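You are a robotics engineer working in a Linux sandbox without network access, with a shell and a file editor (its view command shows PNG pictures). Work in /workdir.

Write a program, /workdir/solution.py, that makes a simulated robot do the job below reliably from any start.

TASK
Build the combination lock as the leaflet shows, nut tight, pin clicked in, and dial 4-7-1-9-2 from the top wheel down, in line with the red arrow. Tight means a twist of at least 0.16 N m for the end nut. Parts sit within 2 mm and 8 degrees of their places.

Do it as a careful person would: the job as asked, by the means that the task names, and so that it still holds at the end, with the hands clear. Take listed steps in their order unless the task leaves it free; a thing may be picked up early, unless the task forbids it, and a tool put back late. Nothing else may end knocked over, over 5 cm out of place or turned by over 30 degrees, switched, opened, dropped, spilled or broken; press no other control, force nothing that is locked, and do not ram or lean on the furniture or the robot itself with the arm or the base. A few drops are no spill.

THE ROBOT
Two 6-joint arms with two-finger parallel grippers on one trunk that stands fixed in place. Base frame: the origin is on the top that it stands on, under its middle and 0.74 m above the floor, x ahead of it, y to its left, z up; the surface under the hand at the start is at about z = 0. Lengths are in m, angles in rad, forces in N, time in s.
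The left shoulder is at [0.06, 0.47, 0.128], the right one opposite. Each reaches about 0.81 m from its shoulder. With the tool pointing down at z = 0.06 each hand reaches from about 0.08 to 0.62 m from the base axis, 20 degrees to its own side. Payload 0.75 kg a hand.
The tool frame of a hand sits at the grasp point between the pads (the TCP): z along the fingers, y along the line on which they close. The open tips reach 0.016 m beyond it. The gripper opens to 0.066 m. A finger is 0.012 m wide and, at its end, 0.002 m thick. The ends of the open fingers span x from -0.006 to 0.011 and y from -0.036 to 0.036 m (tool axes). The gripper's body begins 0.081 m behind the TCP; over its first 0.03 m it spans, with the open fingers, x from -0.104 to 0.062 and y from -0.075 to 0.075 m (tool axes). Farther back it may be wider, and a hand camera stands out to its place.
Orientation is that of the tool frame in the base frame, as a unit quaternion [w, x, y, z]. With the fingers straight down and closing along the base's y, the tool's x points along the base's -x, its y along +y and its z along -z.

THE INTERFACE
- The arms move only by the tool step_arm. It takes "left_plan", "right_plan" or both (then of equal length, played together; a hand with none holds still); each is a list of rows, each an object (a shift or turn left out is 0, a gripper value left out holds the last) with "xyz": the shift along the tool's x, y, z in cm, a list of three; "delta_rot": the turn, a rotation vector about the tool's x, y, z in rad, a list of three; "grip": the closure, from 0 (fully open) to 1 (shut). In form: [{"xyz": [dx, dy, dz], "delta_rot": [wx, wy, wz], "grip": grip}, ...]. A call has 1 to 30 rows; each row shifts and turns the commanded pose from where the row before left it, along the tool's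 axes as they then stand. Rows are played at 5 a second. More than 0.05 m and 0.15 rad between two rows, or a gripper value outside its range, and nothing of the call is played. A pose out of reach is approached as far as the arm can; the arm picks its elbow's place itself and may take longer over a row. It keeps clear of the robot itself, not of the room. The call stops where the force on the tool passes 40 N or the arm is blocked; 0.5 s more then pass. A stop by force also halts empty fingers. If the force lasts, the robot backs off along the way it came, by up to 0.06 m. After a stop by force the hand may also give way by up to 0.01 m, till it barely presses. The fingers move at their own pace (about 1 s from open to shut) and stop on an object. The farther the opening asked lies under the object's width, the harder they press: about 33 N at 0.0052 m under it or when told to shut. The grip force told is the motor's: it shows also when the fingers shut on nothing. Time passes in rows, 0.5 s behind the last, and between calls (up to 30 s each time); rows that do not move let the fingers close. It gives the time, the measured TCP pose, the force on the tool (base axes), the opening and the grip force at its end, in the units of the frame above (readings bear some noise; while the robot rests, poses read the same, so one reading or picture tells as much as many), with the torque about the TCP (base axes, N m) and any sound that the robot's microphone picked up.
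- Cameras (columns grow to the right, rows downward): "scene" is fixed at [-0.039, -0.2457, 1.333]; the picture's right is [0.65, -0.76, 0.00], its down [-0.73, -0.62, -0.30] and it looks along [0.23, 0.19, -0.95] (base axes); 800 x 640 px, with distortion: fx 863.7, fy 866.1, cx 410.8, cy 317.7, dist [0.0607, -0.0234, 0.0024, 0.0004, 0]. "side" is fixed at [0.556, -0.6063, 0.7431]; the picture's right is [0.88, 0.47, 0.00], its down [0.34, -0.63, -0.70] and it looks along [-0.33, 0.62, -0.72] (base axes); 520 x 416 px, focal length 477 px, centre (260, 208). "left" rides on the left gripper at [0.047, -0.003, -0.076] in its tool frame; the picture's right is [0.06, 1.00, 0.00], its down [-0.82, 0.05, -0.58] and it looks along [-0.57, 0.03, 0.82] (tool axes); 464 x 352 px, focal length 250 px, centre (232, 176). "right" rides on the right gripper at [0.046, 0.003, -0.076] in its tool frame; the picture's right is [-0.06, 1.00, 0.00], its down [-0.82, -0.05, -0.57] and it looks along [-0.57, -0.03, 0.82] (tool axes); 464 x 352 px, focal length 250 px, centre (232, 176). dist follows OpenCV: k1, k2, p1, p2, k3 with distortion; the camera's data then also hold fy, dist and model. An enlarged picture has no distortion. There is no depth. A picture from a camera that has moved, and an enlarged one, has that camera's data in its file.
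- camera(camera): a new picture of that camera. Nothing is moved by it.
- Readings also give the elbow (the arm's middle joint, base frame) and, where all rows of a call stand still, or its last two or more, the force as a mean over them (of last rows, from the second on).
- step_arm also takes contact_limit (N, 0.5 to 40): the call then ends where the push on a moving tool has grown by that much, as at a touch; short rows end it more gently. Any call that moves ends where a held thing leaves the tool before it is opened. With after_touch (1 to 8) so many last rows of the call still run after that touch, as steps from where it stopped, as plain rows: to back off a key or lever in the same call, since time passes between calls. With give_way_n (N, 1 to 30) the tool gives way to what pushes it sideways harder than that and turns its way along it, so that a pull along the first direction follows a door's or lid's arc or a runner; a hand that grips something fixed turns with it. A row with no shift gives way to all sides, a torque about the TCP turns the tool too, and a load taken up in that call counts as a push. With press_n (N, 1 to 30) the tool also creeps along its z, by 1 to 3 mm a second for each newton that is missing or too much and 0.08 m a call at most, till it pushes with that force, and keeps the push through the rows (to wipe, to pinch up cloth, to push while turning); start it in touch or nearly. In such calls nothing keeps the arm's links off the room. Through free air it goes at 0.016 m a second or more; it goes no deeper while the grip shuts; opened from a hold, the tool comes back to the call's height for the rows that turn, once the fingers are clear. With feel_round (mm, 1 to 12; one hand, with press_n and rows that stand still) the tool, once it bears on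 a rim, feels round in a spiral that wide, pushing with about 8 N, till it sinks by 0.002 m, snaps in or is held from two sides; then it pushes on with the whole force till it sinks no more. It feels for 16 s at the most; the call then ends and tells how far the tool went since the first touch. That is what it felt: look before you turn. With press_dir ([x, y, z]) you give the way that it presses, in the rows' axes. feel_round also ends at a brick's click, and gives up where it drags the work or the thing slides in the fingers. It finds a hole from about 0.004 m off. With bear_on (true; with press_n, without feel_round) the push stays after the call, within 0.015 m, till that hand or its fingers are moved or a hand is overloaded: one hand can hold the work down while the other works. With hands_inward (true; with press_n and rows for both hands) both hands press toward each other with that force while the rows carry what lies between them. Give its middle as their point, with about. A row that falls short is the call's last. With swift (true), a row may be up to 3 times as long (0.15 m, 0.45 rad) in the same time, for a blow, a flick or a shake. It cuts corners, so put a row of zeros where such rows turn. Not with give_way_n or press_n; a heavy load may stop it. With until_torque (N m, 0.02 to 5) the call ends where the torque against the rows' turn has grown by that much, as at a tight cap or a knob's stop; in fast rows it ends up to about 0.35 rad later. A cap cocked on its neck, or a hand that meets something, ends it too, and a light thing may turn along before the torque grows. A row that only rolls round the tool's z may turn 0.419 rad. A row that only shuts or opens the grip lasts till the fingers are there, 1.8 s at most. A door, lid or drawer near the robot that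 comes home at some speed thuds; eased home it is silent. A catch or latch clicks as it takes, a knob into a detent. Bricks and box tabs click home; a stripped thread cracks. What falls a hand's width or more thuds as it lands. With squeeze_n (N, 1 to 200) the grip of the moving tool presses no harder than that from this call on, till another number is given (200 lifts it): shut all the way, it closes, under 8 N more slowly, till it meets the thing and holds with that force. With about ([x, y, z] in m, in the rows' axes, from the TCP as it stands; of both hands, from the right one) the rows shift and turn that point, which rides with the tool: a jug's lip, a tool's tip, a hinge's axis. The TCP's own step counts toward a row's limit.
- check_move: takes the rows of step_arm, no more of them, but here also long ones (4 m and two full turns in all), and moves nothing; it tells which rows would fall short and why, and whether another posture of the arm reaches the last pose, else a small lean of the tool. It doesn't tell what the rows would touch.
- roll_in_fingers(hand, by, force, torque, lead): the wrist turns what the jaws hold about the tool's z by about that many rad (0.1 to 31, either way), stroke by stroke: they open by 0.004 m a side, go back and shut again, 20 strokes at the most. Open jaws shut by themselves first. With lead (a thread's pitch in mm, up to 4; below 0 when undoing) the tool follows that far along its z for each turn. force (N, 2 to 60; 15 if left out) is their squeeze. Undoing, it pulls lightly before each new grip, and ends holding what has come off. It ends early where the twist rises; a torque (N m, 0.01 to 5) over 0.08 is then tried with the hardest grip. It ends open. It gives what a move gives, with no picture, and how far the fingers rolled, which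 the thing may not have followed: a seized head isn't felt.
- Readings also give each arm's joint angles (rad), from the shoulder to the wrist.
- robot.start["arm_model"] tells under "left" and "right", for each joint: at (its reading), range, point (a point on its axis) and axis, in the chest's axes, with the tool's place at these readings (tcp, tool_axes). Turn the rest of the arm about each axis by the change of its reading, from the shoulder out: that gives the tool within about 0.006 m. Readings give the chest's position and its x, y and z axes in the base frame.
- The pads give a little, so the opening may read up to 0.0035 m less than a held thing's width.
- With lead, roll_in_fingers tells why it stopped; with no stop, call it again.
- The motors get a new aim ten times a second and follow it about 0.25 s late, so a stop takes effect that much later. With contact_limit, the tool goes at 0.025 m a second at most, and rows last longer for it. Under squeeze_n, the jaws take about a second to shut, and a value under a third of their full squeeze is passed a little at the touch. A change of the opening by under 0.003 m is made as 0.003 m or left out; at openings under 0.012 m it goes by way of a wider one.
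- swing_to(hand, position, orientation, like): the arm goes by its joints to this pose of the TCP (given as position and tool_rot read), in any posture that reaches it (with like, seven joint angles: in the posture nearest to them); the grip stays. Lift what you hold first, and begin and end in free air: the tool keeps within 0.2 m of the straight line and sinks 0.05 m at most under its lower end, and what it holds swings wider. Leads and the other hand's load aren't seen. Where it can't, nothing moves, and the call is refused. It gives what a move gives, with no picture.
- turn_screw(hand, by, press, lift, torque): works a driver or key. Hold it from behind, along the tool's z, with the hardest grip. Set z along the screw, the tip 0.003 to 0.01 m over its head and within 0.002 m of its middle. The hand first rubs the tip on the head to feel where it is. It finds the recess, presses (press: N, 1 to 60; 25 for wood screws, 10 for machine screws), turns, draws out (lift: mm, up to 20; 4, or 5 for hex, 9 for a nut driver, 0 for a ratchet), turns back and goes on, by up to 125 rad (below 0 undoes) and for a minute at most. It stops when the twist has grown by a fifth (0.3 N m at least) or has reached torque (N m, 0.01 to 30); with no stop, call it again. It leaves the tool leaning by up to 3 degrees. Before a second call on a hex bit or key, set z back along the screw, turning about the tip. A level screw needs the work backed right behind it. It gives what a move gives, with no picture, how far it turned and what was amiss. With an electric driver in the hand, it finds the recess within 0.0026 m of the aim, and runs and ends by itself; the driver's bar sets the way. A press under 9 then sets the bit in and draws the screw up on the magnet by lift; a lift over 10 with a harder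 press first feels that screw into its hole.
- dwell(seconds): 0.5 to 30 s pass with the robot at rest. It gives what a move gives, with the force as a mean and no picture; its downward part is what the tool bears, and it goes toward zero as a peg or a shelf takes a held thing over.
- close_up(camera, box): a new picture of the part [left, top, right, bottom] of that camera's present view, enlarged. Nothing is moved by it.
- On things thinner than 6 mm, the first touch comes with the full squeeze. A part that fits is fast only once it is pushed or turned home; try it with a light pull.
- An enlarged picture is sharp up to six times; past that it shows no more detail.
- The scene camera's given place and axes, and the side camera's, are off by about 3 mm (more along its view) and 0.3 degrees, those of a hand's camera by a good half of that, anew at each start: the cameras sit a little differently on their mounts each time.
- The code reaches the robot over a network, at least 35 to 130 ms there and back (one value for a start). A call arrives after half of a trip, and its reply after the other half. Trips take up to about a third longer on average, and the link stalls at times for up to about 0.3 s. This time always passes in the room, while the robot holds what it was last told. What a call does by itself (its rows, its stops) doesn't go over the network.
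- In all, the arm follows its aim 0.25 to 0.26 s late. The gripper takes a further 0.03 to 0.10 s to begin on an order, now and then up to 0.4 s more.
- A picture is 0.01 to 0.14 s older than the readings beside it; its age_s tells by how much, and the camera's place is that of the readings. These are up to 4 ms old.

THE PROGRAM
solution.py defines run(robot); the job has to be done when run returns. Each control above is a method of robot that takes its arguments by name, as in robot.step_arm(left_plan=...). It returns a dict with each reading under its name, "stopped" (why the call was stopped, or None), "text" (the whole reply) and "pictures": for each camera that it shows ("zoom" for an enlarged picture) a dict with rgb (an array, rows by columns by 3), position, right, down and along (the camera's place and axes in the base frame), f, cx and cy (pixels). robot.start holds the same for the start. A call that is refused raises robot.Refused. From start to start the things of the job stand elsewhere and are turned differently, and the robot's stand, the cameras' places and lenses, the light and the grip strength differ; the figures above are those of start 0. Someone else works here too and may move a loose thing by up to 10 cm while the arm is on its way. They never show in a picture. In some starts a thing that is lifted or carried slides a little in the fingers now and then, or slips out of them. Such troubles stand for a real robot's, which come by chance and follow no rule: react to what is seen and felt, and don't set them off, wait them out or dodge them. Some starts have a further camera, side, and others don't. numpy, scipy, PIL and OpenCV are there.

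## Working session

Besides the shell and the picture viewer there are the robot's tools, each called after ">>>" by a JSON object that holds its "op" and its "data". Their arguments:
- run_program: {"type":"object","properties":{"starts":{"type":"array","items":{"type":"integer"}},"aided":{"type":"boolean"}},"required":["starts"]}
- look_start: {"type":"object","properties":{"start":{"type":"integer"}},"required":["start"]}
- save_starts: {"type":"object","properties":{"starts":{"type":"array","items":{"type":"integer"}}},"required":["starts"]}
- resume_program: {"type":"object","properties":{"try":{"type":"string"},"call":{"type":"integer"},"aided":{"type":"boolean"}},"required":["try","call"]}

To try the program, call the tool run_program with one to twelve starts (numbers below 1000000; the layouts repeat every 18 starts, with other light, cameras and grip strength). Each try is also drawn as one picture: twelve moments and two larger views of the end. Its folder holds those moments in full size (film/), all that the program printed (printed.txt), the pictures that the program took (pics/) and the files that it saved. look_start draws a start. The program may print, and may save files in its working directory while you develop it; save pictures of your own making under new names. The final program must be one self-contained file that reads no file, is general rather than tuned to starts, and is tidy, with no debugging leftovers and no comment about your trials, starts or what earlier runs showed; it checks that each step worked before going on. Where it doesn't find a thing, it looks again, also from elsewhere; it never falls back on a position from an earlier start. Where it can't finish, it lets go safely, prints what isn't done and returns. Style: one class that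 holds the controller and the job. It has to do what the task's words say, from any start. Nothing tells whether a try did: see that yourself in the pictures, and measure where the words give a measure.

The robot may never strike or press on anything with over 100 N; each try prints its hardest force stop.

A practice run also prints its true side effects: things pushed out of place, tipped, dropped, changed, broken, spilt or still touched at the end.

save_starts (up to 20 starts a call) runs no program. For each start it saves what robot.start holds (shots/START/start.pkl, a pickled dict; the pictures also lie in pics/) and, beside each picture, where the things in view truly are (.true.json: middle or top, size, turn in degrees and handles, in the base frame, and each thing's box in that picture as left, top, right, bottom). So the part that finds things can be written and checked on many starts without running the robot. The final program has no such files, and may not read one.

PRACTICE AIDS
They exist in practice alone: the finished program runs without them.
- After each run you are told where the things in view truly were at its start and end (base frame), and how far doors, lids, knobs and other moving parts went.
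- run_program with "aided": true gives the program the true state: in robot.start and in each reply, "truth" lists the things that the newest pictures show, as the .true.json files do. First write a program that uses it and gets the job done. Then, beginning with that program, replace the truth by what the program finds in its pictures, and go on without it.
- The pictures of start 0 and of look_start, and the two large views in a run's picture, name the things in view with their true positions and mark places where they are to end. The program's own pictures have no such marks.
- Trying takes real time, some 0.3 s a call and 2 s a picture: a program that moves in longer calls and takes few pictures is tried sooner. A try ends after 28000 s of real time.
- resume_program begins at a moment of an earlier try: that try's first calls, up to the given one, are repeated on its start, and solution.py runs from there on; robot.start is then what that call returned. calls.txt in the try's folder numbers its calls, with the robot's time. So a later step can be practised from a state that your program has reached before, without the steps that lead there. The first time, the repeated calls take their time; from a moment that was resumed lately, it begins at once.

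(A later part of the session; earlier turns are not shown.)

>>> {"op": "run_program", "data": {"starts": [37,38,40,42,44,45,47,48,50,51,52,53], "aided": true}}

```text
start 37: the program ran to its end; ended at 1279 s after 1138 calls; force stops 0; side effects: none; picture: runs/022_start37/film.png
truly, at the start (base frame, m): wheel hub middle [0.194, 0.034, 0.006], turned -9.0 degrees; number wheel middle [0.146, 0.095, 0.004], turned 43.0 degrees; wheel hub middle [0.503, 0.388, 0.006], turned 142.0 degrees; number wheel middle [0.237, 0.119, 0.004], turned 125.0 degrees; wheel hub middle [0.44, 0.122, 0.006], turned 160.0 degrees; number wheel middle [0.436, 0.026, 0.004], turned -63.0 degrees; wheel hub middle [0.356, 0.018, 0.006], turned -70.0 degrees; number wheel middle [0.249, -0.162, 0.004], turned 12.0 degrees; wheel hub middle [0.278, 0.506, 0.006], turned 160.0 degrees; number wheel middle [0.256, -0.038, 0.004], turned -51.0 degrees; thrust collar middle [0.235, 0.179, 0.004], turned 7.0 degrees; end nut middle [0.239, 0.372, 0.005], turned 124.0 degrees; locking pin middle [0.36, -0.088, 0.044], turned -79.0 degrees; combination lock body middle [0.318, 0.12, 0.063], turned -90.0 degrees; pin stand middle [0.36, -0.088, 0.017], turned -79.0 degrees; combination lock leaflet middle [0.587, 0.068, 0.133], turned -93.0 degrees
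truly, at the end (base frame, m): wheel hub middle [0.319, 0.121, 0.091], turned 87.0 degrees; number wheel middle [0.319, 0.121, 0.048], turned -164.0 degrees; wheel hub middle [0.319, 0.12, 0.058], turned 94.0 degrees; number wheel middle [0.319, 0.121, 0.059], turned 136.0 degrees; wheel hub middle [0.319, 0.121, 0.08], turned 87.0 degrees; number wheel middle [0.319, 0.12, 0.081], turned 6.0 degrees; wheel hub middle [0.319, 0.121, 0.069], turned -93.0 degrees; number wheel middle [0.32, 0.12, 0.092], turned 98.0 degrees; wheel hub middle [0.319, 0.12, 0.047], turned 94.0 degrees; number wheel middle [0.319, 0.121, 0.07], turned -21.0 degrees; thrust collar middle [0.32, 0.12, 0.101], turned -16.0 degrees; end nut middle [0.319, 0.12, 0.11], turned 111.0 degrees; locking pin middle [0.319, 0.12, 0.105], turned -59.0 degrees
Not done: the wheels do not stay at the code; left to do: dialling.

start 38: the program ran to its end; ended at 47 s after 55 calls; force stops 0; side effects: none; picture: runs/022_start38/film.png
truly, at the start (base frame, m): wheel hub middle [0.34, 0.255, 0.006], turned 135.0 degrees; number wheel middle [0.076, -0.018, 0.004], turned 89.0 degrees; wheel hub middle [0.217, 0.322, 0.006], turned -115.0 degrees; number wheel middle [0.234, -0.134, 0.004], turned 169.0 degrees; wheel hub middle [0.106, 0.062, 0.006], turned -58.0 degrees; number wheel middle [0.289, -0.313, 0.004], turned 42.0 degrees; wheel hub middle [0.249, 0.164, 0.006], turned 172.0 degrees; number wheel middle [0.147, -0.253, 0.004], turned -117.0 degrees; wheel hub middle [0.335, 0.175, 0.006], turned -23.0 degrees; number wheel middle [0.328, 0.013, 0.004], turned 14.0 degrees; thrust collar middle [-0.02, 0.283, 0.004], turned -121.0 degrees; end nut middle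 [0.017, 0.145, 0.005], turned -21.0 degrees; locking pin middle [0.23, -0.235, 0.044], turned -96.0 degrees; combination lock leaflet middle [0.488, 0.039, 0.133], turned -89.0 degrees; combination lock body middle [0.218, 0.02, 0.063], turned -90.0 degrees; pin stand middle [0.23, -0.235, 0.017], turned -96.0 degrees
truly, at the end (base frame, m): wheel hub middle [0.34, 0.255, 0.006], turned 135.0 degrees; number wheel middle [0.076, -0.018, 0.004], turned 89.0 degrees; wheel hub middle [0.217, 0.322, 0.006], turned -115.0 degrees; number wheel middle [0.234, -0.134, 0.004], turned 169.0 degrees; wheel hub middle [0.065, 0.128, 0.006], turned -60.0 degrees; number wheel middle [0.289, -0.313, 0.004], turned 42.0 degrees; wheel hub middle [0.249, 0.164, 0.006], turned 172.0 degrees; number wheel middle [0.147, -0.253, 0.004], turned -117.0 degrees; wheel hub middle [0.335, 0.175, 0.006], turned -23.0 degrees; number wheel middle [0.328, 0.013, 0.004], turned 14.0 degrees; thrust collar middle [-0.02, 0.283, 0.004], turned -121.0 degrees; end nut middle [0.017, 0.145, 0.005], turned -21.0 degrees; locking pin middle [0.23, -0.235, 0.044], turned -96.0 degrees; combination lock body middle [0.218, 0.02, 0.063], turned -90.0 degrees; pin stand middle [0.23, -0.235, 0.017], turned -96.0 degrees; combination lock leaflet middle [0.488, 0.039, 0.133], turned -89.0 degrees
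Not done: the right arm finds no free way back; left to do: hub, wheel, hub, wheel, hub, wheel, hub, wheel, hub, wheel, collar, nut, pin, dialling.
The hands are not parked: the right arm finds no free way back.

start 40: the program ran to its end; ended at 1161 s after 1299 calls; force stops 0; side effects: com body tipped; picture: runs/022_start40/film.png
truly, at the start (base frame, m): wheel hub middle [0.403, 0.111, 0.006], turned -137.0 degrees; number wheel middle [0.152, -0.312, 0.004], turned -2.0 degrees; wheel hub middle [0.175, 0.171, 0.006], turned -12.0 degrees; number wheel middle [0.16, -0.076, 0.004], turned -41.0 degrees; wheel hub middle [0.163, -0.01, 0.006], turned 149.0 degrees; number wheel middle [0.311, -0.312, 0.004], turned 5.0 degrees; wheel hub middle [0.232, 0.01, 0.006], turned -111.0 degrees; number wheel middle [0.341, -0.126, 0.004], turned 61.0 degrees; wheel hub middle [0.38, -0.033, 0.006], turned -100.0 degrees; number wheel middle [0.273, -0.447, 0.004], turned -103.0 degrees; thrust collar middle [0.333, 0.021, 0.004], turned -18.0 degrees; end nut middle [0.2, 0.101, 0.005], turned 166.0 degrees; locking pin middle [0.245, -0.182, 0.044], turned -95.0 degrees; pin stand middle [0.245, -0.182, 0.017], turned -95.0 degrees; combination lock body middle [0.268, -0.08, 0.063], turned -90.0 degrees; combination lock leaflet middle [0.553, -0.099, 0.133], turned -90.0 degrees
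truly, at the end (base frame, m): wheel hub middle [0.269, -0.147, 0.041], turned -6.0 degrees; number wheel middle [0.268, -0.108, 0.039], turned 2.0 degrees; wheel hub middle [0.35, -0.061, 0.006], turned 119.0 degrees; number wheel middle [0.269, -0.15, 0.041], turned 6.0 degrees; wheel hub middle [0.268, -0.119, 0.04], turned 174.0 degrees; number wheel middle [0.268, -0.123, 0.04], turned -2.0 degrees; wheel hub middle [0.269, -0.134, 0.041], turned -6.0 degrees; number wheel middle [0.341, -0.126, 0.004], turned 61.0 degrees; wheel hub middle [0.268, -0.105, 0.04], turned -9.0 degrees; number wheel middle [0.269, -0.137, 0.041], turned -1.0 degrees; thrust collar middle [0.333, 0.021, 0.004], turned -18.0 degrees; end nut middle [0.2, 0.101, 0.005], turned 166.0 degrees; locking pin middle [0.245, -0.182, 0.044], turned -95.0 degrees; pin stand middle [0.245, -0.182, 0.017], turned -95.0 degrees
Not done: the hub does not get to its place; left to do: hub, wheel, collar, nut, pin, dialling.

start 42: the program ran to its end; ended at 1555 s after 1450 calls; force stops 0; side effects: none; picture: runs/022_start42/film.png
truly, at the start (base frame, m): wheel hub middle [0.342, 0.343, 0.006], turned 60.0 degrees; number wheel middle [0.259, -0.097, 0.004], turned 92.0 degrees; wheel hub middle [0.453, 0.135, 0.006], turned -133.0 degrees; number wheel middle [0.168, -0.268, 0.004], turned 53.0 degrees; wheel hub middle [0.294, 0.221, 0.006], turned 22.0 degrees; number wheel middle [0.44, -0.121, 0.004], turned -126.0 degrees; wheel hub middle [0.383, 0.075, 0.006], turned -44.0 degrees; number wheel middle [0.216, -0.403, 0.004], turned 55.0 degrees; wheel hub middle [0.522, 0.24, 0.006], turned 116.0 degrees; number wheel middle [0.503, -0.163, 0.004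], turned -125.0 degrees; thrust collar middle [0.47, -0.028, 0.004], turned -93.0 degrees; end nut middle [0.237, 0.111, 0.005], turned -47.0 degrees; locking pin middle [0.491, -0.257, 0.044], turned -62.0 degrees; combination lock body middle [0.368, -0.03, 0.063], turned -90.0 degrees; pin stand middle [0.491, -0.257, 0.017], turned -62.0 degrees; combination lock leaflet middle [0.646, -0.046, 0.133], turned -90.0 degrees
truly, at the end (base frame, m): wheel hub middle [0.369, -0.03, 0.069], turned 89.0 degrees; number wheel middle [0.37, -0.03, 0.059], turned 77.0 degrees; wheel hub middle [0.369, -0.03, 0.08], turned -91.0 degrees; number wheel middle [0.369, -0.03, 0.048], turned 39.0 degrees; wheel hub middle [0.369, -0.03, 0.091], turned 89.0 degrees; number wheel middle [0.369, -0.03, 0.07], turned -127.0 degrees; wheel hub middle [0.37, -0.03, 0.058], turned -91.0 degrees; number wheel middle [0.369, -0.03, 0.092], turned -160.0 degrees; number wheel middle [0.369, -0.03, 0.081], turned -127.0 degrees; thrust collar middle [0.369, -0.03, 0.101], turned -148.0 degrees; end nut middle [0.37, -0.03, 0.11], turned -79.0 degrees; locking pin middle [0.369, -0.03, 0.105], turned -19.0 degrees; pin stand middle [0.489, -0.258, 0.017], turned -62.0 degrees
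Not done: the wheels do not stay at the code; left to do: dialling.

start 44: the program ran to its end; ended at 1395 s after 1208 calls; force stops 0; side effects: none; picture: runs/022_start44/film.png
truly, at the start (base frame, m): wheel hub middle [0.012, 0.128, 0.006], turned 13.0 degrees; number wheel middle [0.161, -0.093, 0.004], turned -138.0 degrees; wheel hub middle [0.175, -0.027, 0.006], turned -130.0 degrees; number wheel middle [0.226, -0.449, 0.004], turned -162.0 degrees; wheel hub middle [0.316, -0.017, 0.006], turned -64.0 degrees; number wheel middle [0.347, -0.155, 0.004], turned -145.0 degrees; wheel hub middle [0.097, 0.109, 0.006], turned -120.0 degrees; number wheel middle [0.229, -0.244, 0.004], turned -173.0 degrees; wheel hub middle [0.336, 0.068, 0.006], turned -167.0 degrees; number wheel middle [0.179, -0.177, 0.004], turned 29.0 degrees; thrust collar middle [0.41, -0.172, 0.004], turned -95.0 degrees; end nut middle [0.293, 0.191, 0.005], turned -178.0 degrees; locking pin middle [0.307, -0.299, 0.044], turned -58.0 degrees; pin stand middle [0.307, -0.299, 0.017], turned -58.0 degrees; combination lock body middle [0.268, -0.13, 0.063], turned -90.0 degrees
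truly, at the end (base frame, m): wheel hub middle [0.269, -0.13, 0.08], turned -91.0 degrees; number wheel middle [0.269, -0.13, 0.07], turned -171.0 degrees; wheel hub middle [0.27, -0.13, 0.058], turned -95.0 degrees; number wheel middle [0.269, -0.13, 0.059], turned -47.0 degrees; wheel hub middle [0.27, -0.13, 0.047], turned -95.0 degrees; number wheel middle [0.269, -0.13, 0.092], turned -116.0 degrees; wheel hub middle [0.269, -0.13, 0.069], turned -94.0 degrees; number wheel middle [0.269, -0.13, 0.081], turned -157.0 degrees; wheel hub middle [0.269, -0.13, 0.091], turned -91.0 degrees; number wheel middle [0.269, -0.13, 0.048], turned -163.0 degrees; thrust collar middle [0.269, -0.13, 0.101], turned -49.0 degrees; end nut middle [0.27, -0.13, 0.11], turned 119.0 degrees; locking pin middle [0.27, -0.13, 0.105], turned -47.0 degrees; pin stand middle [0.305, -0.301, 0.017], turned -58.0 degrees
Not done: the wheels do not stay at the code; left to do: dialling.

start 45: the program ran to its end; ended at 1474 s after 1248 calls; force stops 0; side effects: none; picture: runs/022_start45/film.png
truly, at the start (base frame, m): wheel hub middle [0.322, -0.092, 0.006], turned 57.0 degrees; number wheel middle [0.28, 0.146, 0.004], turned 42.0 degrees; wheel hub middle [0.041, 0.203, 0.006], turned -60.0 degrees; number wheel middle [0.299, 0.047, 0.004], turned -63.0 degrees; wheel hub middle [0.174, 0.305, 0.006], turned 108.0 degrees; number wheel middle [0.179, -0.245, 0.004], turned -89.0 degrees; wheel hub middle [0.292, 0.217, 0.006], turned -145.0 degrees; number wheel middle [-0.005, -0.147, 0.004], turned 156.0 degrees; wheel hub middle [0.346, 0.294, 0.006], turned 162.0 degrees; number wheel middle [0.07, -0.078, 0.004], turned -174.0 degrees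; thrust collar middle [0.231, -0.115, 0.004], turned -46.0 degrees; end nut middle [0.098, 0.068, 0.005], turned 158.0 degrees; locking pin middle [0.285, -0.238, 0.044], turned -125.0 degrees; combination lock leaflet middle [0.487, 0.04, 0.133], turned -94.0 degrees; combination lock body middle [0.218, 0.02, 0.063], turned -90.0 degrees; pin stand middle [0.285, -0.238, 0.017], turned -125.0 degrees
truly, at the end (base frame, m): wheel hub middle [0.219, 0.02, 0.058], turned 89.0 degrees; number wheel middle [0.219, 0.02, 0.059], turned -74.0 degrees; wheel hub middle [0.22, 0.02, 0.091], turned -88.0 degrees; number wheel middle [0.22, 0.02, 0.081], turned -105.0 degrees; wheel hub middle [0.219, 0.02, 0.047], turned 89.0 degrees; number wheel middle [0.219, 0.02, 0.048], turned -104.0 degrees; wheel hub middle [0.22, 0.02, 0.08], turned -88.0 degrees; number wheel middle [0.219, 0.02, 0.07], turned 105.0 degrees; wheel hub middle [0.22, 0.02, 0.069], turned 92.0 degrees; number wheel middle [0.22, 0.02, 0.092], turned -154.0 degrees; thrust collar middle [0.22, 0.02, 0.101], turned -35.0 degrees; end nut middle [0.22, 0.02, 0.11], turned 172.0 degrees; locking pin middle [0.22, 0.02, 0.105], turned -137.0 degrees; pin stand middle [0.284, -0.238, 0.017], turned -125.0 degrees
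Not done: the wheels do not stay at the code; left to do: dialling.

start 47: the program ran to its end; ended at 1344 s after 1201 calls; force stops 0; side effects: none; picture: runs/022_start47/film.png
truly, at the start (base frame, m): wheel hub middle [0.17, 0.043, 0.006], turned -104.0 degrees; number wheel middle [0.259, -0.325, 0.004], turned -48.0 degrees; wheel hub middle [0.228, 0.138, 0.006], turned 98.0 degrees; number wheel middle [0.426, -0.036, 0.004], turned -113.0 degrees; wheel hub middle [0.287, 0.145, 0.006], turned 65.0 degrees; number wheel middle [0.208, -0.114, 0.004], turned 125.0 degrees; wheel hub middle [0.346, 0.131, 0.006], turned 67.0 degrees; number wheel middle [0.147, -0.045, 0.004], turned -117.0 degrees; wheel hub middle [0.423, 0.122, 0.006], turned -108.0 degrees; number wheel middle [0.305, -0.065, 0.004], turned -29.0 degrees; thrust collar middle [0.376, 0.351, 0.004], turned 54.0 degrees; end nut middle [0.313, 0.215, 0.005], turned 54.0 degrees; locking pin middle [0.317, -0.144, 0.044], turned -60.0 degrees; pin stand middle [0.317, -0.144, 0.017], turned -60.0 degrees; combination lock body middle [0.318, 0.02, 0.063], turned -90.0 degrees; combination lock leaflet middle [0.59, 0.02, 0.133], turned -90.0 degrees
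truly, at the end (base frame, m): wheel hub middle [0.32, 0.02, 0.047], turned -87.0 degrees; number wheel middle [0.32, 0.02, 0.081], turned -31.0 degrees; wheel hub middle [0.32, 0.02, 0.069], turned 92.0 degrees; number wheel middle [0.319, 0.02, 0.059], turned -100.0 degrees; wheel hub middle [0.32, 0.02, 0.091], turned 92.0 degrees; number wheel middle [0.319, 0.02, 0.07], turned 110.0 degrees; wheel hub middle [0.32, 0.02, 0.058], turned 92.0 degrees; number wheel middle [0.319, 0.02, 0.048], turned -100.0 degrees; wheel hub middle [0.32, 0.02, 0.08], turned -88.0 degrees; number wheel middle [0.32, 0.02, 0.092], turned -42.0 degrees; thrust collar middle [0.32, 0.02, 0.101], turned 29.0 degrees; end nut middle [0.32, 0.02, 0.11], turned 54.0 degrees; locking pin middle [0.319, 0.02, 0.105], turned -73.0 degrees
Not done: the wheels do not stay at the code; left to do: dialling.

start 48: the program ran to its end; ended at 1311 s after 1211 calls; force stops 0; side effects: none; picture: runs/022_start48/film.png
truly, at the start (base frame, m): wheel hub middle [0.304, 0.007, 0.006], turned -142.0 degrees; number wheel middle [0.133, 0.034, 0.004], turned 138.0 degrees; wheel hub middle [0.085, -0.078, 0.006], turned 78.0 degrees; number wheel middle [0.291, -0.273, 0.004], turned 95.0 degrees; wheel hub middle [0.352, 0.065, 0.006], turned -123.0 degrees; number wheel middle [0.129, -0.25, 0.004], turned -28.0 degrees; wheel hub middle [0.241, 0.0, 0.006], turned 25.0 degrees; number wheel middle [0.31, -0.475, 0.004], turned 42.0 degrees; wheel hub middle [0.43, 0.144, 0.006], turned -173.0 degrees; number wheel middle [0.105, -0.168, 0.004], turned -95.0 degrees; thrust collar middle [0.167, -0.041, 0.004], turned -62.0 degrees; end nut middle [0.151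, 0.131, 0.005], turned 47.0 degrees; locking pin middle [0.309, -0.375, 0.044], turned -88.0 degrees; pin stand middle [0.309, -0.375, 0.017], turned -88.0 degrees; combination lock body middle [0.218, -0.13, 0.063], turned -90.0 degrees; combination lock leaflet middle [0.491, -0.132, 0.133], turned -91.0 degrees
truly, at the end (base frame, m): wheel hub middle [0.22, -0.13, 0.058], turned -93.0 degrees; number wheel middle [0.219, -0.13, 0.07], turned 105.0 degrees; wheel hub middle [0.22, -0.13, 0.047], turned 90.0 degrees; number wheel middle [0.219, -0.13, 0.048], turned 108.0 degrees; wheel hub middle [0.22, -0.13, 0.08], turned -92.0 degrees; number wheel middle [0.219, -0.13, 0.081], turned -45.0 degrees; wheel hub middle [0.22, -0.13, 0.069], turned 88.0 degrees; number wheel middle [0.219, -0.13, 0.092], turned 100.0 degrees; wheel hub middle [0.22, -0.13, 0.091], turned 88.0 degrees; number wheel middle [0.22, -0.13, 0.059], turned -51.0 degrees; thrust collar middle [0.219, -0.13, 0.101], turned -100.0 degrees; end nut middle [0.22, -0.13, 0.11], turned 12.0 degrees; locking pin middle [0.219, -0.13, 0.105], turned -41.0 degrees; pin stand middle [0.306, -0.374, 0.017], turned -88.0 degrees
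Not done: the wheels do not stay at the code; left to do: dialling.

start 50: the program ran to its end; ended at 0 s after 0 calls; force stops 0; side effects: none; picture: runs/022_start50/film.png
truly, at the start (base frame, m): wheel hub middle [0.364, -0.142, 0.006], turned -64.0 degrees; number wheel middle [0.368, 0.08, 0.004], turned 107.0 degrees; wheel hub middle [0.472, 0.214, 0.006], turned 36.0 degrees; number wheel middle [0.26, -0.272, 0.004], turned -155.0 degrees; wheel hub middle [0.22, 0.298, 0.006], turned -75.0 degrees; number wheel middle [0.435, -0.331, 0.004], turned 118.0 degrees; wheel hub middle [0.302, 0.225, 0.006], turned 59.0 degrees; number wheel middle [0.122, -0.023, 0.004], turned 115.0 degrees; wheel hub middle [0.421, -0.085, 0.006], turned -76.0 degrees; number wheel middle [0.2, -0.102, 0.004], turned -22.0 degrees; thrust collar middle [0.172, 0.044, 0.004], turned -45.0 degrees; end nut middle [0.277, 0.113, 0.005], turned -147.0 degrees; locking pin middle [0.42, -0.253, 0.044], turned -99.0 degrees; combination lock body middle [0.318, -0.03, 0.063], turned -90.0 degrees; pin stand middle [0.42, -0.253, 0.017], turned -99.0 degrees; combination lock leaflet middle [0.594, -0.047, 0.133], turned -91.0 degrees
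truly, at the end (base frame, m): wheel hub middle [0.364, -0.142, 0.006], turned -64.0 degrees; number wheel middle [0.368, 0.08, 0.004], turned 107.0 degrees; wheel hub middle [0.472, 0.214, 0.006], turned 36.0 degrees; number wheel middle [0.26, -0.272, 0.004], turned -155.0 degrees; wheel hub middle [0.22, 0.298, 0.006], turned -75.0 degrees; number wheel middle [0.435, -0.331, 0.004], turned 118.0 degrees; wheel hub middle [0.302, 0.225, 0.006], turned 59.0 degrees; number wheel middle [0.122, -0.023, 0.004], turned 115.0 degrees; wheel hub middle [0.421, -0.085, 0.006], turned -76.0 degrees; number wheel middle [0.2, -0.102, 0.004], turned -22.0 degrees; thrust collar middle [0.172, 0.044, 0.004], turned -45.0 degrees; end nut middle [0.277, 0.113, 0.005], turned -147.0 degrees; locking pin middle [0.42, -0.253, 0.044], turned -99.0 degrees; combination lock body middle [0.318, -0.03, 0.063], turned -90.0 degrees; pin stand middle [0.42, -0.253, 0.017], turned -99.0 degrees; combination lock leaflet middle [0.594, -0.047, 0.133], turned -91.0 degrees
Not done: the left arm finds no free way back; left to do: hub, wheel, hub, wheel, hub, wheel, hub, wheel, hub, wheel, collar, nut, pin, dialling.
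The hands are not parked: the left arm finds no free way back.

start 51: the program ran to its end; ended at 1430 s after 1268 calls; force stops 0; side effects: none; picture: runs/022_start51/film.png
truly, at the start (base frame, m): wheel hub middle [0.313, 0.365, 0.006], turned 79.0 degrees; number wheel middle [0.275, -0.191, 0.004], turned 136.0 degrees; wheel hub middle [0.464, 0.198, 0.006], turned 60.0 degrees; number wheel middle [0.017, -0.232, 0.004], turned -4.0 degrees; wheel hub middle [0.258, 0.183, 0.006], turned 43.0 degrees; number wheel middle [0.216, -0.333, 0.004], turned 125.0 degrees; wheel hub middle [0.184, 0.38, 0.006], turned -112.0 degrees; number wheel middle [0.325, -0.005, 0.004], turned -128.0 degrees; wheel hub middle [0.132, 0.219, 0.006], turned 161.0 degrees; number wheel middle [0.161, -0.11, 0.004], turned -15.0 degrees; thrust collar middle [0.32, 0.105, 0.004], turned 104.0 degrees; end nut middle [0.175, 0.296, 0.005], turned 90.0 degrees; locking pin middle [0.326, -0.096, 0.044], turned -93.0 degrees; combination lock leaflet middle [0.483, -0.058, 0.133], turned -90.0 degrees; pin stand middle [0.326, -0.096, 0.017], turned -93.0 degrees; combination lock body middle [0.218, 0.02, 0.063], turned -90.0 degrees
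truly, at the end (base frame, m): wheel hub middle [0.219, 0.02, 0.058], turned 89.0 degrees; number wheel middle [0.22, 0.02, 0.081], turned 164.0 degrees; wheel hub middle [0.22, 0.02, 0.091], turned 92.0 degrees; number wheel middle [0.22, 0.02, 0.059], turned -49.0 degrees; wheel hub middle [0.22, 0.02, 0.069], turned 92.0 degrees; number wheel middle [0.219, 0.02, 0.07], turned 139.0 degrees; wheel hub middle [0.219, 0.02, 0.047], turned -91.0 degrees; number wheel middle [0.22, 0.02, 0.048], turned -134.0 degrees; wheel hub middle [0.22, 0.02, 0.08], turned 92.0 degrees; number wheel middle [0.219, 0.019, 0.092], turned -24.0 degrees; thrust collar middle [0.219, 0.02, 0.101], turned 96.0 degrees; end nut middle [0.22, 0.02, 0.11], turned 81.0 degrees; locking pin middle [0.219, 0.02, 0.105], turned -105.0 degrees
Not done: the wheels do not stay at the code; left to do: dialling.

start 52: the program ran to its end; ended at 1459 s after 1499 calls; force stops 0; side effects: none; picture: runs/022_start52/film.png
truly, at the start (base frame, m): wheel hub middle [0.262, 0.233, 0.006], turned -128.0 degrees; number wheel middle [0.176, -0.37, 0.004], turned -62.0 degrees; wheel hub middle [0.398, 0.083, 0.006], turned 39.0 degrees; number wheel middle [0.175, -0.113, 0.004], turned -154.0 degrees; wheel hub middle [0.135, -0.017, 0.006], turned 35.0 degrees; number wheel middle [0.182, -0.222, 0.004], turned 52.0 degrees; wheel hub middle [0.335, 0.31, 0.006], turned -122.0 degrees; number wheel middle [0.299, -0.197, 0.004], turned 55.0 degrees; wheel hub middle [0.374, -0.174, 0.006], turned 40.0 degrees; number wheel middle [0.317, 0.026, 0.004], turned 59.0 degrees; thrust collar middle [0.208, -0.032, 0.004], turned -21.0 degrees; end nut middle [0.328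, 0.184, 0.005], turned -63.0 degrees; locking pin middle [0.314, -0.31, 0.044], turned -107.0 degrees; combination lock body middle [0.318, -0.08, 0.063], turned -90.0 degrees; combination lock leaflet middle [0.571, -0.084, 0.133], turned -90.0 degrees; pin stand middle [0.314, -0.31, 0.017], turned -107.0 degrees
truly, at the end (base frame, m): wheel hub middle [0.32, -0.08, 0.069], turned -86.0 degrees; number wheel middle [0.32, -0.08, 0.07], turned -128.0 degrees; wheel hub middle [0.32, -0.08, 0.091], turned 94.0 degrees; number wheel middle [0.32, -0.08, 0.059], turned -50.0 degrees; wheel hub middle [0.32, -0.08, 0.058], turned 88.0 degrees; number wheel middle [0.32, -0.08, 0.081], turned 22.0 degrees; wheel hub middle [0.32, -0.08, 0.08], turned -86.0 degrees; number wheel middle [0.32, -0.08, 0.048], turned -161.0 degrees; wheel hub middle [0.32, -0.08, 0.047], turned 92.0 degrees; number wheel middle [0.319, -0.08, 0.092], turned 126.0 degrees; thrust collar middle [0.319, -0.08, 0.101], turned 11.0 degrees; end nut middle [0.32, -0.08, 0.11], turned -107.0 degrees; locking pin middle [0.32, -0.08, 0.105], turned -76.0 degrees; pin stand middle [0.313, -0.311, 0.017], turned -107.0 degrees
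Not done: the wheels do not stay at the code; left to do: dialling.

start 53: the program ran to its end; ended at 1428 s after 1305 calls; force stops 0; side effects: none; picture: runs/022_start53/film.png
truly, at the start (base frame, m): wheel hub middle [0.147, 0.347, 0.006], turned 48.0 degrees; number wheel middle [0.138, 0.008, 0.004], turned -137.0 degrees; wheel hub middle [0.334, 0.217, 0.006], turned 115.0 degrees; number wheel middle [0.281, -0.251, 0.004], turned 141.0 degrees; wheel hub middle [0.157, 0.214, 0.006], turned -128.0 degrees; number wheel middle [0.412, -0.022, 0.004], turned -42.0 degrees; wheel hub middle [0.212, 0.155, 0.006], turned 8.0 degrees; number wheel middle [0.394, -0.091, 0.004], turned 150.0 degrees; wheel hub middle [0.209, 0.338, 0.006], turned -168.0 degrees; number wheel middle [0.237, 0.091, 0.004], turned 164.0 degrees; thrust collar middle [0.348, 0.35, 0.004], turned -123.0 degrees; end nut middle [0.417, 0.205, 0.005], turned -108.0 degrees; locking pin middle [0.307, -0.077, 0.044], turned -114.0 degrees; pin stand middle [0.307, -0.077, 0.017], turned -114.0 degrees; combination lock body middle [0.317, 0.12, 0.063], turned -90.0 degrees; combination lock leaflet middle [0.572, 0.052, 0.133], turned -91.0 degrees
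truly, at the end (base frame, m): wheel hub middle [0.319, 0.12, 0.058], turned -87.0 degrees; number wheel middle [0.319, 0.12, 0.048], turned -105.0 degrees; wheel hub middle [0.32, 0.12, 0.069], turned 91.0 degrees; number wheel middle [0.319, 0.12, 0.081], turned -179.0 degrees; wheel hub middle [0.319, 0.12, 0.047], turned -88.0 degrees; number wheel middle [0.319, 0.12, 0.07], turned -42.0 degrees; wheel hub middle [0.32, 0.12, 0.08], turned 91.0 degrees; number wheel middle [0.32, 0.12, 0.092], turned 179.0 degrees; number wheel middle [0.32, 0.12, 0.059], turned 136.0 degrees; thrust collar middle [0.32, 0.12, 0.101], turned -154.0 degrees; end nut middle [0.319, 0.12, 0.11], turned -109.0 degrees; locking pin middle [0.319, 0.12, 0.105], turned -105.0 degrees
Not done: the wheels do not stay at the code; left to do: dialling.
```

```bash
cd /workdir; for s in 37 45 52 42; do echo "== $s"; n=$(grep -n "DONE 12" runs/022_start$s/log.txt | cut -d: -f1); tail -n +$n runs/022_start$s/log.txt | awk '/read_dial ->/{sub(/.*true /,""); sub(/ sup.*/,""); gsub(/\.0/,""); printf("\n%s ", $0)} /turn_wheel (left|right)/{printf(" w%s %.0f° ", $5, $6*57.3)} /grip -> None/{ if ($7<45) printf(" G%s z%s", $7, $9)} /surround -> False/{printf(" SF")} /!!/{printf(" STOP")} /roll ->/{ if ($(NF-3)<45) {for(i=1;i<=NF;i++) if($i=="torque") printf(" T%s", $(i+1))} }'; echo; done
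```

```text
== 37

[127, -177, -104, 81, 71]  w0 -127°  G33.0 z65.6 STOP T-0.081
[129, 176, -102, 83, 72]  w0 -130°  G33.0 z65.4 STOP T-0.015
[75, 171, -103, 83, 72]  w0 -76°  G33.0 z65.4 T-0.322 T0.138
[8, 169, -102, 83, 73]  w0 -9°  G33.0 z66.0 T-0.445 T0.127
[1, 169, -103, 83, 72]  w1 -170°  G33.0 z72.4 STOP T0.116
[3, 171, -111, 62, 49]  w1 -171°  G33.3 z71.4 STOP T0.099
[3, 171, -111, 63, 45]  w1 -171°  G33.3 z72.6 STOP T0.046
[2, 170, -112, 62, 45]  w1 -171°  G33.3 z72.1 STOP T0.104
[3, 171, -111, 63, 44]  w1 -171°  G33.3 z72.5 STOP T0.039
[3, 171, -111, 61, 44]  w1 -171°  G32.8 z71.2 STOP T0.076
[2, 170, -112, 57, 44]  w1 -170°  G33.3 z72.0 T-0.262 T0.190
[2, 170, -112, 60, 48]  w1 -170°  G33.3 z72.5 STOP T0.016
[2, 172, -111, 60, 51]  w1 -172°  G33.3 z73.5 STOP T0.056
[3, 171, -111, 57, 45]  w1 -171°  G32.8 z69.9 STOP T0.063
[3, 171, -111, 45, 47]  w1 -171°  G33.3 z73.5 STOP T0.088
[3, 170, -112, 32, 45]  w0 -5°  G33.0 z64.8 T-0.484 T0.168
[1, 169, -106, 38, 51]  w1 -170°  G33.0 z73.1 STOP T0.046
[3, 171, -111, 27, 44]  w1 -171°  G32.8 z71.3 STOP T-0.032
[2, 173, -111, 30, 49]  w1 -173°  G33.3 z72.4 STOP T0.042
[3, 170, -112, 8, 23]  w0 -5°  G33.0 z65.0 T-0.372 T0.142
== 45

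[-73, -101, 132, 126, -74]  w0 72°  G33.2 z62.4 T0.247
[-57, -30, 130, 123, -76]  w0 58°  G33.0 z63.1 STOP T0.111
[-61, -9, 129, 123, -77]  w0 61°  G33.2 z63.1 T0.175
[-54, 51, 129, 123, -77]  w0 53°  G33.2 z63.4 STOP T0.109
[-60, 51, 129, 123, -77]  w0 61°  G33.2 z63.2 T0.282
[-54, 83, 130, 123, -77]  w0 53°  G33.2 z63.5 STOP T-0.006
[-55, 88, 129, 123, -77]  w0 56°  G33.2 z63.0 T0.221
[-58, 137, 130, 124, -77]  w0 57°  G33.2 z63.5 STOP T0.009
[-56, 161, 129, 123, -78]  w0 55°  G33.2 z63.4 T0.328
[-56, -156, 129, 123, -78]  w0 54°  G33.2 z63.2 T0.191
[-59, -104, 130, 124, -78]  w0 58°  G33.2 z63.3 T0.314
[-59, -68, 130, 124, -78]  w0 59°  G33.2 z63.5 T0.255
[-61, -21, 131, 125, -77]  w0 60°  G33.2 z63.6 T0.194
[-57, 34, 130, 123, -78]  w0 57°  G33.0 z63.6 T0.441
[-58, 77, 129, 123, -79]  w0 58°  G33.2 z63.6 T0.205
[-55, 126, 130, 124, -79]  w0 55°  G33.0 z63.4 T0.343
[-57, 166, 130, 124, -80]  w0 58°  G33.0 z63.5 T0.159
[-58, -139, 129, 123, -80]  w0 58°  G33.2 z63.4 T0.149
[-58, -84, 130, 124, -79]  w0 57°  G33.0 z63.6 T0.275
[-57, -28, 130, 124, -79]  w0 56°  G33.0 z63.6 T0.314
== 52

[147, 136, 171, -21, 80]  w0 -146°  G32.8 z65.4 T-0.133 T0.098
[1, -11, 166, -25, 75]  w1 12°  G32.8 z73.0 T0.169
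[10, -1, 176, -17, 84]  w0 -8°  G32.8 z65.8 T-0.328 T0.160
[1, -11, 174, -19, 82]  w1 10°  G32.8 z72.1 T0.180
[4, -2, -178, -20, 80]  w2 179°  G32.8 z84.2 STOP T-0.117
[2, -4, -171, 3, 107]  w2 169°  G32.8 z81.8 T0.099
[4, -2, -3, -2, 105]  w3 3°  G32.8 z92.6 T-0.153 T0.157
[2, -4, -5, 2, 109]  w2 5°  G32.8 z84.2 T-0.151 T0.181
[3, -3, 0, 4, 111]  w3 -5°  G32.8 z94.5 T-0.171 T0.098
[3, -8, -6, -1, 106]  w1 6°  G32.8 z72.6 T-0.110 T0.119
[10, -2, 0, 5, 109]  w0 -10°  G32.8 z65.8 T-0.351 T0.131
[1, -11, -2, 2, 107]  w1 8°  G32.8 z72.7 T-0.097 T0.198
[9, -3, 6, 5, 108]  w0 -9°  G32.8 z65.4 T-0.311 T0.138
[0, -12, 3, 3, 106]  w1 9°  G32.8 z72.1 T0.233
[9, -2, 10, 2, 105]  w0 -9°  G32.8 z65.5 T-0.200 T0.122
[0, -10, 8, 3, 107]  w1 10°  G32.8 z73.3 T0.259
[1, -2, 11, 2, 106]  w2 -12°  G32.8 z82.3 T-0.279 T0.110
[-1, -5, 0, 2, 106]  w1 5°  G32.8 z72.1 T-0.173 T0.209
[0, -3, 4, 0, 104]  w2 -5°  G32.8 z81.9 T-0.318 T0.111
[-1, -4, 1, 2, 107]  w4 -106°  G32.8 z104.4 T-0.068 T0.131
== 42

[160, -131, -2, 141, -76]  w0 -161°  G32.9 z66.7 STOP T-0.154
[159, -130, -1, 142, -75]  w0 -161°  G32.9 z65.6 STOP T0.009
[159, -130, 0, 143, -75]  w0 -160°  G32.9 z65.9 STOP T-0.161
[159, -130, -1, 142, -76]  w0 -161°  G32.7 z67.6 STOP T-0.179
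[158, -129, -1, 142, -75]  w0 -160°  G32.9 z65.8 STOP T-0.172
[159, -129, -1, 142, -75]  w0 -160°  G32.9 z65.7 STOP T-0.084
[159, -130, -1, 142, -76]  w0 -161°  G32.4 z67.8 STOP T-0.230
[157, -130, -1, 142, -76]  w0 -158°  G32.9 z66.4 STOP T-0.160
[159, -130, -2, 141, -76]  w0 -161°  G32.9 z65.5 STOP T-0.079
[159, -131, -2, 141, -76]  w0 -161°  G32.9 z65.8 STOP T-0.039
[159, -130, -2, 141, -76]  w0 -160°  G32.9 z65.8 STOP T-0.012
[159, -131, -1, 142, -75]  w0 -161°  G32.7 z67.6 STOP T-0.232
[158, -129, -2, 142, -77]  w0 -160°  G32.9 z65.5 STOP T-0.100
[158, -129, 1, 145, -74]  w0 -159°  G32.9 z65.8 STOP T-0.081
[159, -130, 0, 145, -75]  w0 -161°  G32.9 z65.6 STOP T-0.130
[159, -130, 2, 146, -73]  w0 -161°  G32.9 z65.6 STOP T-0.082
[159, -130, 1, 145, -74]  w0 -161°  G32.9 z65.5 STOP T-0.023
[159, -130, 0, 145, -75]  w0 -161°  G32.9 z65.6 STOP T-0.160
[159, -131, 0, 144, -75]  w0 -161°  G32.9 z65.7 STOP T-0.052
[159, -131, 1, 145, -74]  w0 -160°  G32.9 z66.2 STOP T-0.103
```

```bash
cd /workdir && for s in 44 47 48 51 53; do echo "== $s"; n=$(grep -n "DONE 12" runs/022_start$s/log.txt | cut -d: -f1); tail -n +$n runs/022_start$s/log.txt | awk '/read_dial ->/{sub(/.*true /,""); sub(/ sup.*/,""); gsub(/\.0/,""); printf("\n%s ", $0)} /turn_wheel (left|right)/{printf(" w%s %.0f", $5, $6*57.3)} /grip -> None/{ if ($7<45) printf(" z%s", $9)} /surround -> False/{printf(" SF")} /!!/{printf(" STOP")} /roll ->/{ if ($(NF-3)<45) {for(i=1;i<=NF;i++) if($i=="torque") printf(" T%s", $(i+1))} }' | head -13; echo; done; n=$(grep -n "DONE 12" runs/022_start37/log.txt | cut -d: -f1); tail -n +$n runs/022_start37/log.txt | awk '/turn_wheel left 1/{c++} c==1||c==2' | grep -A4 -B3 "grip -> None gap 3" | cut -c1-230
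```

```text
== 44

[-175, 64, 41, 177, -117]  w0 173 z65.7 STOP T0.044
[-169, 117, 39, 174, -120]  w0 169 z65.5 T0.224
[-171, -87, 39, 174, -120]  w0 171 z65.3 STOP T-0.038
[-176, 0, 39, 174, -120]  w0 177 z65.4 STOP T-0.021
[-174, 86, 39, 174, -120]  w0 174 z65.3 STOP T-0.032
[-173, 144, 39, 174, -120]  w0 173 z65.4 T0.358
[-172, -72, 41, 176, -118]  w0 171 z65.5 T0.309
[-174, 86, 40, 176, -119]  w0 174 z65.3 T0.079
[0, -100, 44, 176, -117]  w1 102 z73.2 T0.198
[0, -50, 46, 171, -122]  w1 50 z72.8 T0.269
[-1, -18, 45, 171, -121]  w1 17 z73.1 T0.291
[0, -8, 45, 176, -116]  w1 8 z73.8 T-0.121 T0.291

== 47

[-74, 44, 127, 51, 170]  w0 74 z65.5 STOP T0.140
[-63, 47, 125, 48, 167]  w0 63 z65.5 STOP T0.082
[-62, 46, 124, 47, 167]  w0 63 z65.3 STOP T0.123
[-62, 46, 124, 47, 167]  w0 63 z65.5 STOP T0.249
[-62, 46, 124, 47, 167]  w0 63 z65.1 STOP T0.091
[-63, 45, 125, 48, 168]  w0 63 z66.2 STOP T0.002
[-62, 46, 124, 48, 168]  w0 63 z65.5 STOP T0.092
[-62, 46, 124, 48, 167]  w0 63 z65.3 STOP T0.121
[-62, 46, 124, 48, 168]  w0 63 z65.3 STOP T0.151
[-62, 46, 124, 48, 168]  w0 63 z65.2 STOP T0.129
[-62, 46, 124, 48, 168]  w0 63 z65.6 STOP T-0.009
[-62, 46, 124, 48, 168]  w0 63 z65.1 STOP T0.081

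== 48

[92, 73, 128, 61, 24]  w0 -92 z68.2 T-0.457 T0.138
[85, 7, 129, 63, 25]  w0 -87 z66.7 STOP T-0.061
[87, -11, 129, 63, 25]  w0 -88 z68.1 STOP T-0.107
[87, -9, 129, 63, 25]  w0 -89 z68.3 STOP T-0.121
[86, -3, 128, 62, 24]  w0 -87 z67.9 STOP T-0.059
[86, -3, 128, 62, 24]  w0 -89 z65.9 STOP T-0.053
[87, -10, 130, 63, 25]  w0 -89 z65.6 STOP T-0.119
[94, -5, 128, 61, 24]  w0 -95 z65.8 STOP T-0.112
[89, -10, 129, 63, 26]  w0 -91 z67.8 STOP T-0.095
[88, -4, 129, 63, 25]  w0 -89 z67.9 STOP T-0.164
[86, -6, 127, 62, 24]  w0 -88 z67.7 STOP T-0.210
[86, -4, 129, 62, 25]  w0 -88 z67.8 STOP T-0.170

== 51

[-32, -4, 98, -132, 158]  w0 33 z64.2 T0.462
[-33, -7, 95, -135, 155]  w0 32 z64.0 STOP T0.199
[-29, -5, 94, -137, 153]  w0 30 z64.5 T0.620
[-32, -9, 94, -137, 153]  w0 32 z66.5 T0.448
[-30, -3, 95, -136, 153]  w0 30 z64.4 T0.454
[-32, -8, 94, -136, 153]  w0 31 z64.4 STOP T0.206
[-26, -5, 94, -138, 152]  w0 27 z64.5 STOP T0.184
[-28, -5, 94, -142, 151]  w0 28 z64.3 T0.548
[-30, -7, 94, -142, 151]  w0 30 z64.9 STOP T0.195
[-30, -9, 94, -142, 150]  w0 30 z64.4 STOP T0.216
[-32, -9, 94, -142, 150]  w0 32 z65.3 STOP T0.180
[-30, -9, 95, -142, 150]  w0 30 z64.7 T0.530

== 53

[-54, 174, -83, -164, -52]  w0 54 z64.5 STOP T0.117
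[-57, 171, -86, -167, -55]  w0 57 z66.8 T0.459
[-55, 172, -85, -165, -53]  w0 56 z65.7 STOP T-0.020
[-56, 171, -86, -166, -55]  w0 57 z65.1 STOP T0.058
[-57, 171, -86, -166, -55]  w0 57 z64.7 STOP T0.158
[-57, 171, -86, -166, -55]  w0 57 z64.7 STOP T0.149
[-57, 171, -86, -165, -54]  w0 59 z66.2 STOP T0.051
[-54, 173, -86, -165, -54]  w0 56 z64.7 STOP T0.080
[-56, 171, -86, -165, -55]  w0 57 z64.8 STOP T0.167
[-57, 171, -86, -165, -55]  w0 57 z65.1 STOP T0.147
[-57, 171, -86, -164, -54]  w0 58 z66.2 STOP T0.128
[-57, 170, -87, -165, -55]  w0 58 z64.7 STOP T0.100

 800.1 c764     lower -> -0.0001 
 800.9 c765     steer -> True z 72.4 miss [-0.5  0.6  0.   0.2 -0.3  0. ] sag [-3 -6  5  0 -5  4] F [ 1.5 -1.9 -0.6] gap 50.1
 800.9 c765    surround -> True 
 802.1 c766    grip -> None gap 33.0 z 72.4
 810.2 c767        !! step_arm {'stopped': 'stopped in row 20 (left hand): the held thing left the tool; the commanded pose is now the measured one', 'stopped in row 20 (left hand)': 'the held thing left the tool; the commanded po
 810.2 c767    roll -> False -3.12 twist -1.355 torque 0.116 F [-4.5  3.9 -1. ] gap 0.0 [298.9 99.2 76.5]
 811.6 c768    grip -> None gap 50.1 z 76.4
 811.6 c768   read_dial left
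--
 831.2 c788      steer -> True z 72.2 miss [-0.1 -0.3  0.3 -0.1 -0.1  0.2] sag [ 0 -7  6  0  3 -3] F [ 0.7 -2.4  4.2] gap 50.1
 831.2 c788     lower -> -0.0003 
 831.2 c788    surround -> True 
 832.2 c789    grip -> None gap 33.3 z 71.4
 841.5 c790        !! step_arm {'stopped': 'stopped in row 20 (left hand): the held thing left the tool; the commanded pose is now the measured one', 'stopped in row 20 (left hand)': 'the held thing left the tool; the commanded po
 841.5 c790    roll -> False -3.13 twist -1.354 torque 0.099 F [-3.3  3.2  0.3] gap 0.0 [297.6 100.6 72.4]
 843.0 c791    grip -> None gap 49.8 z 72.4
 843.0 c791   read_dial left
```

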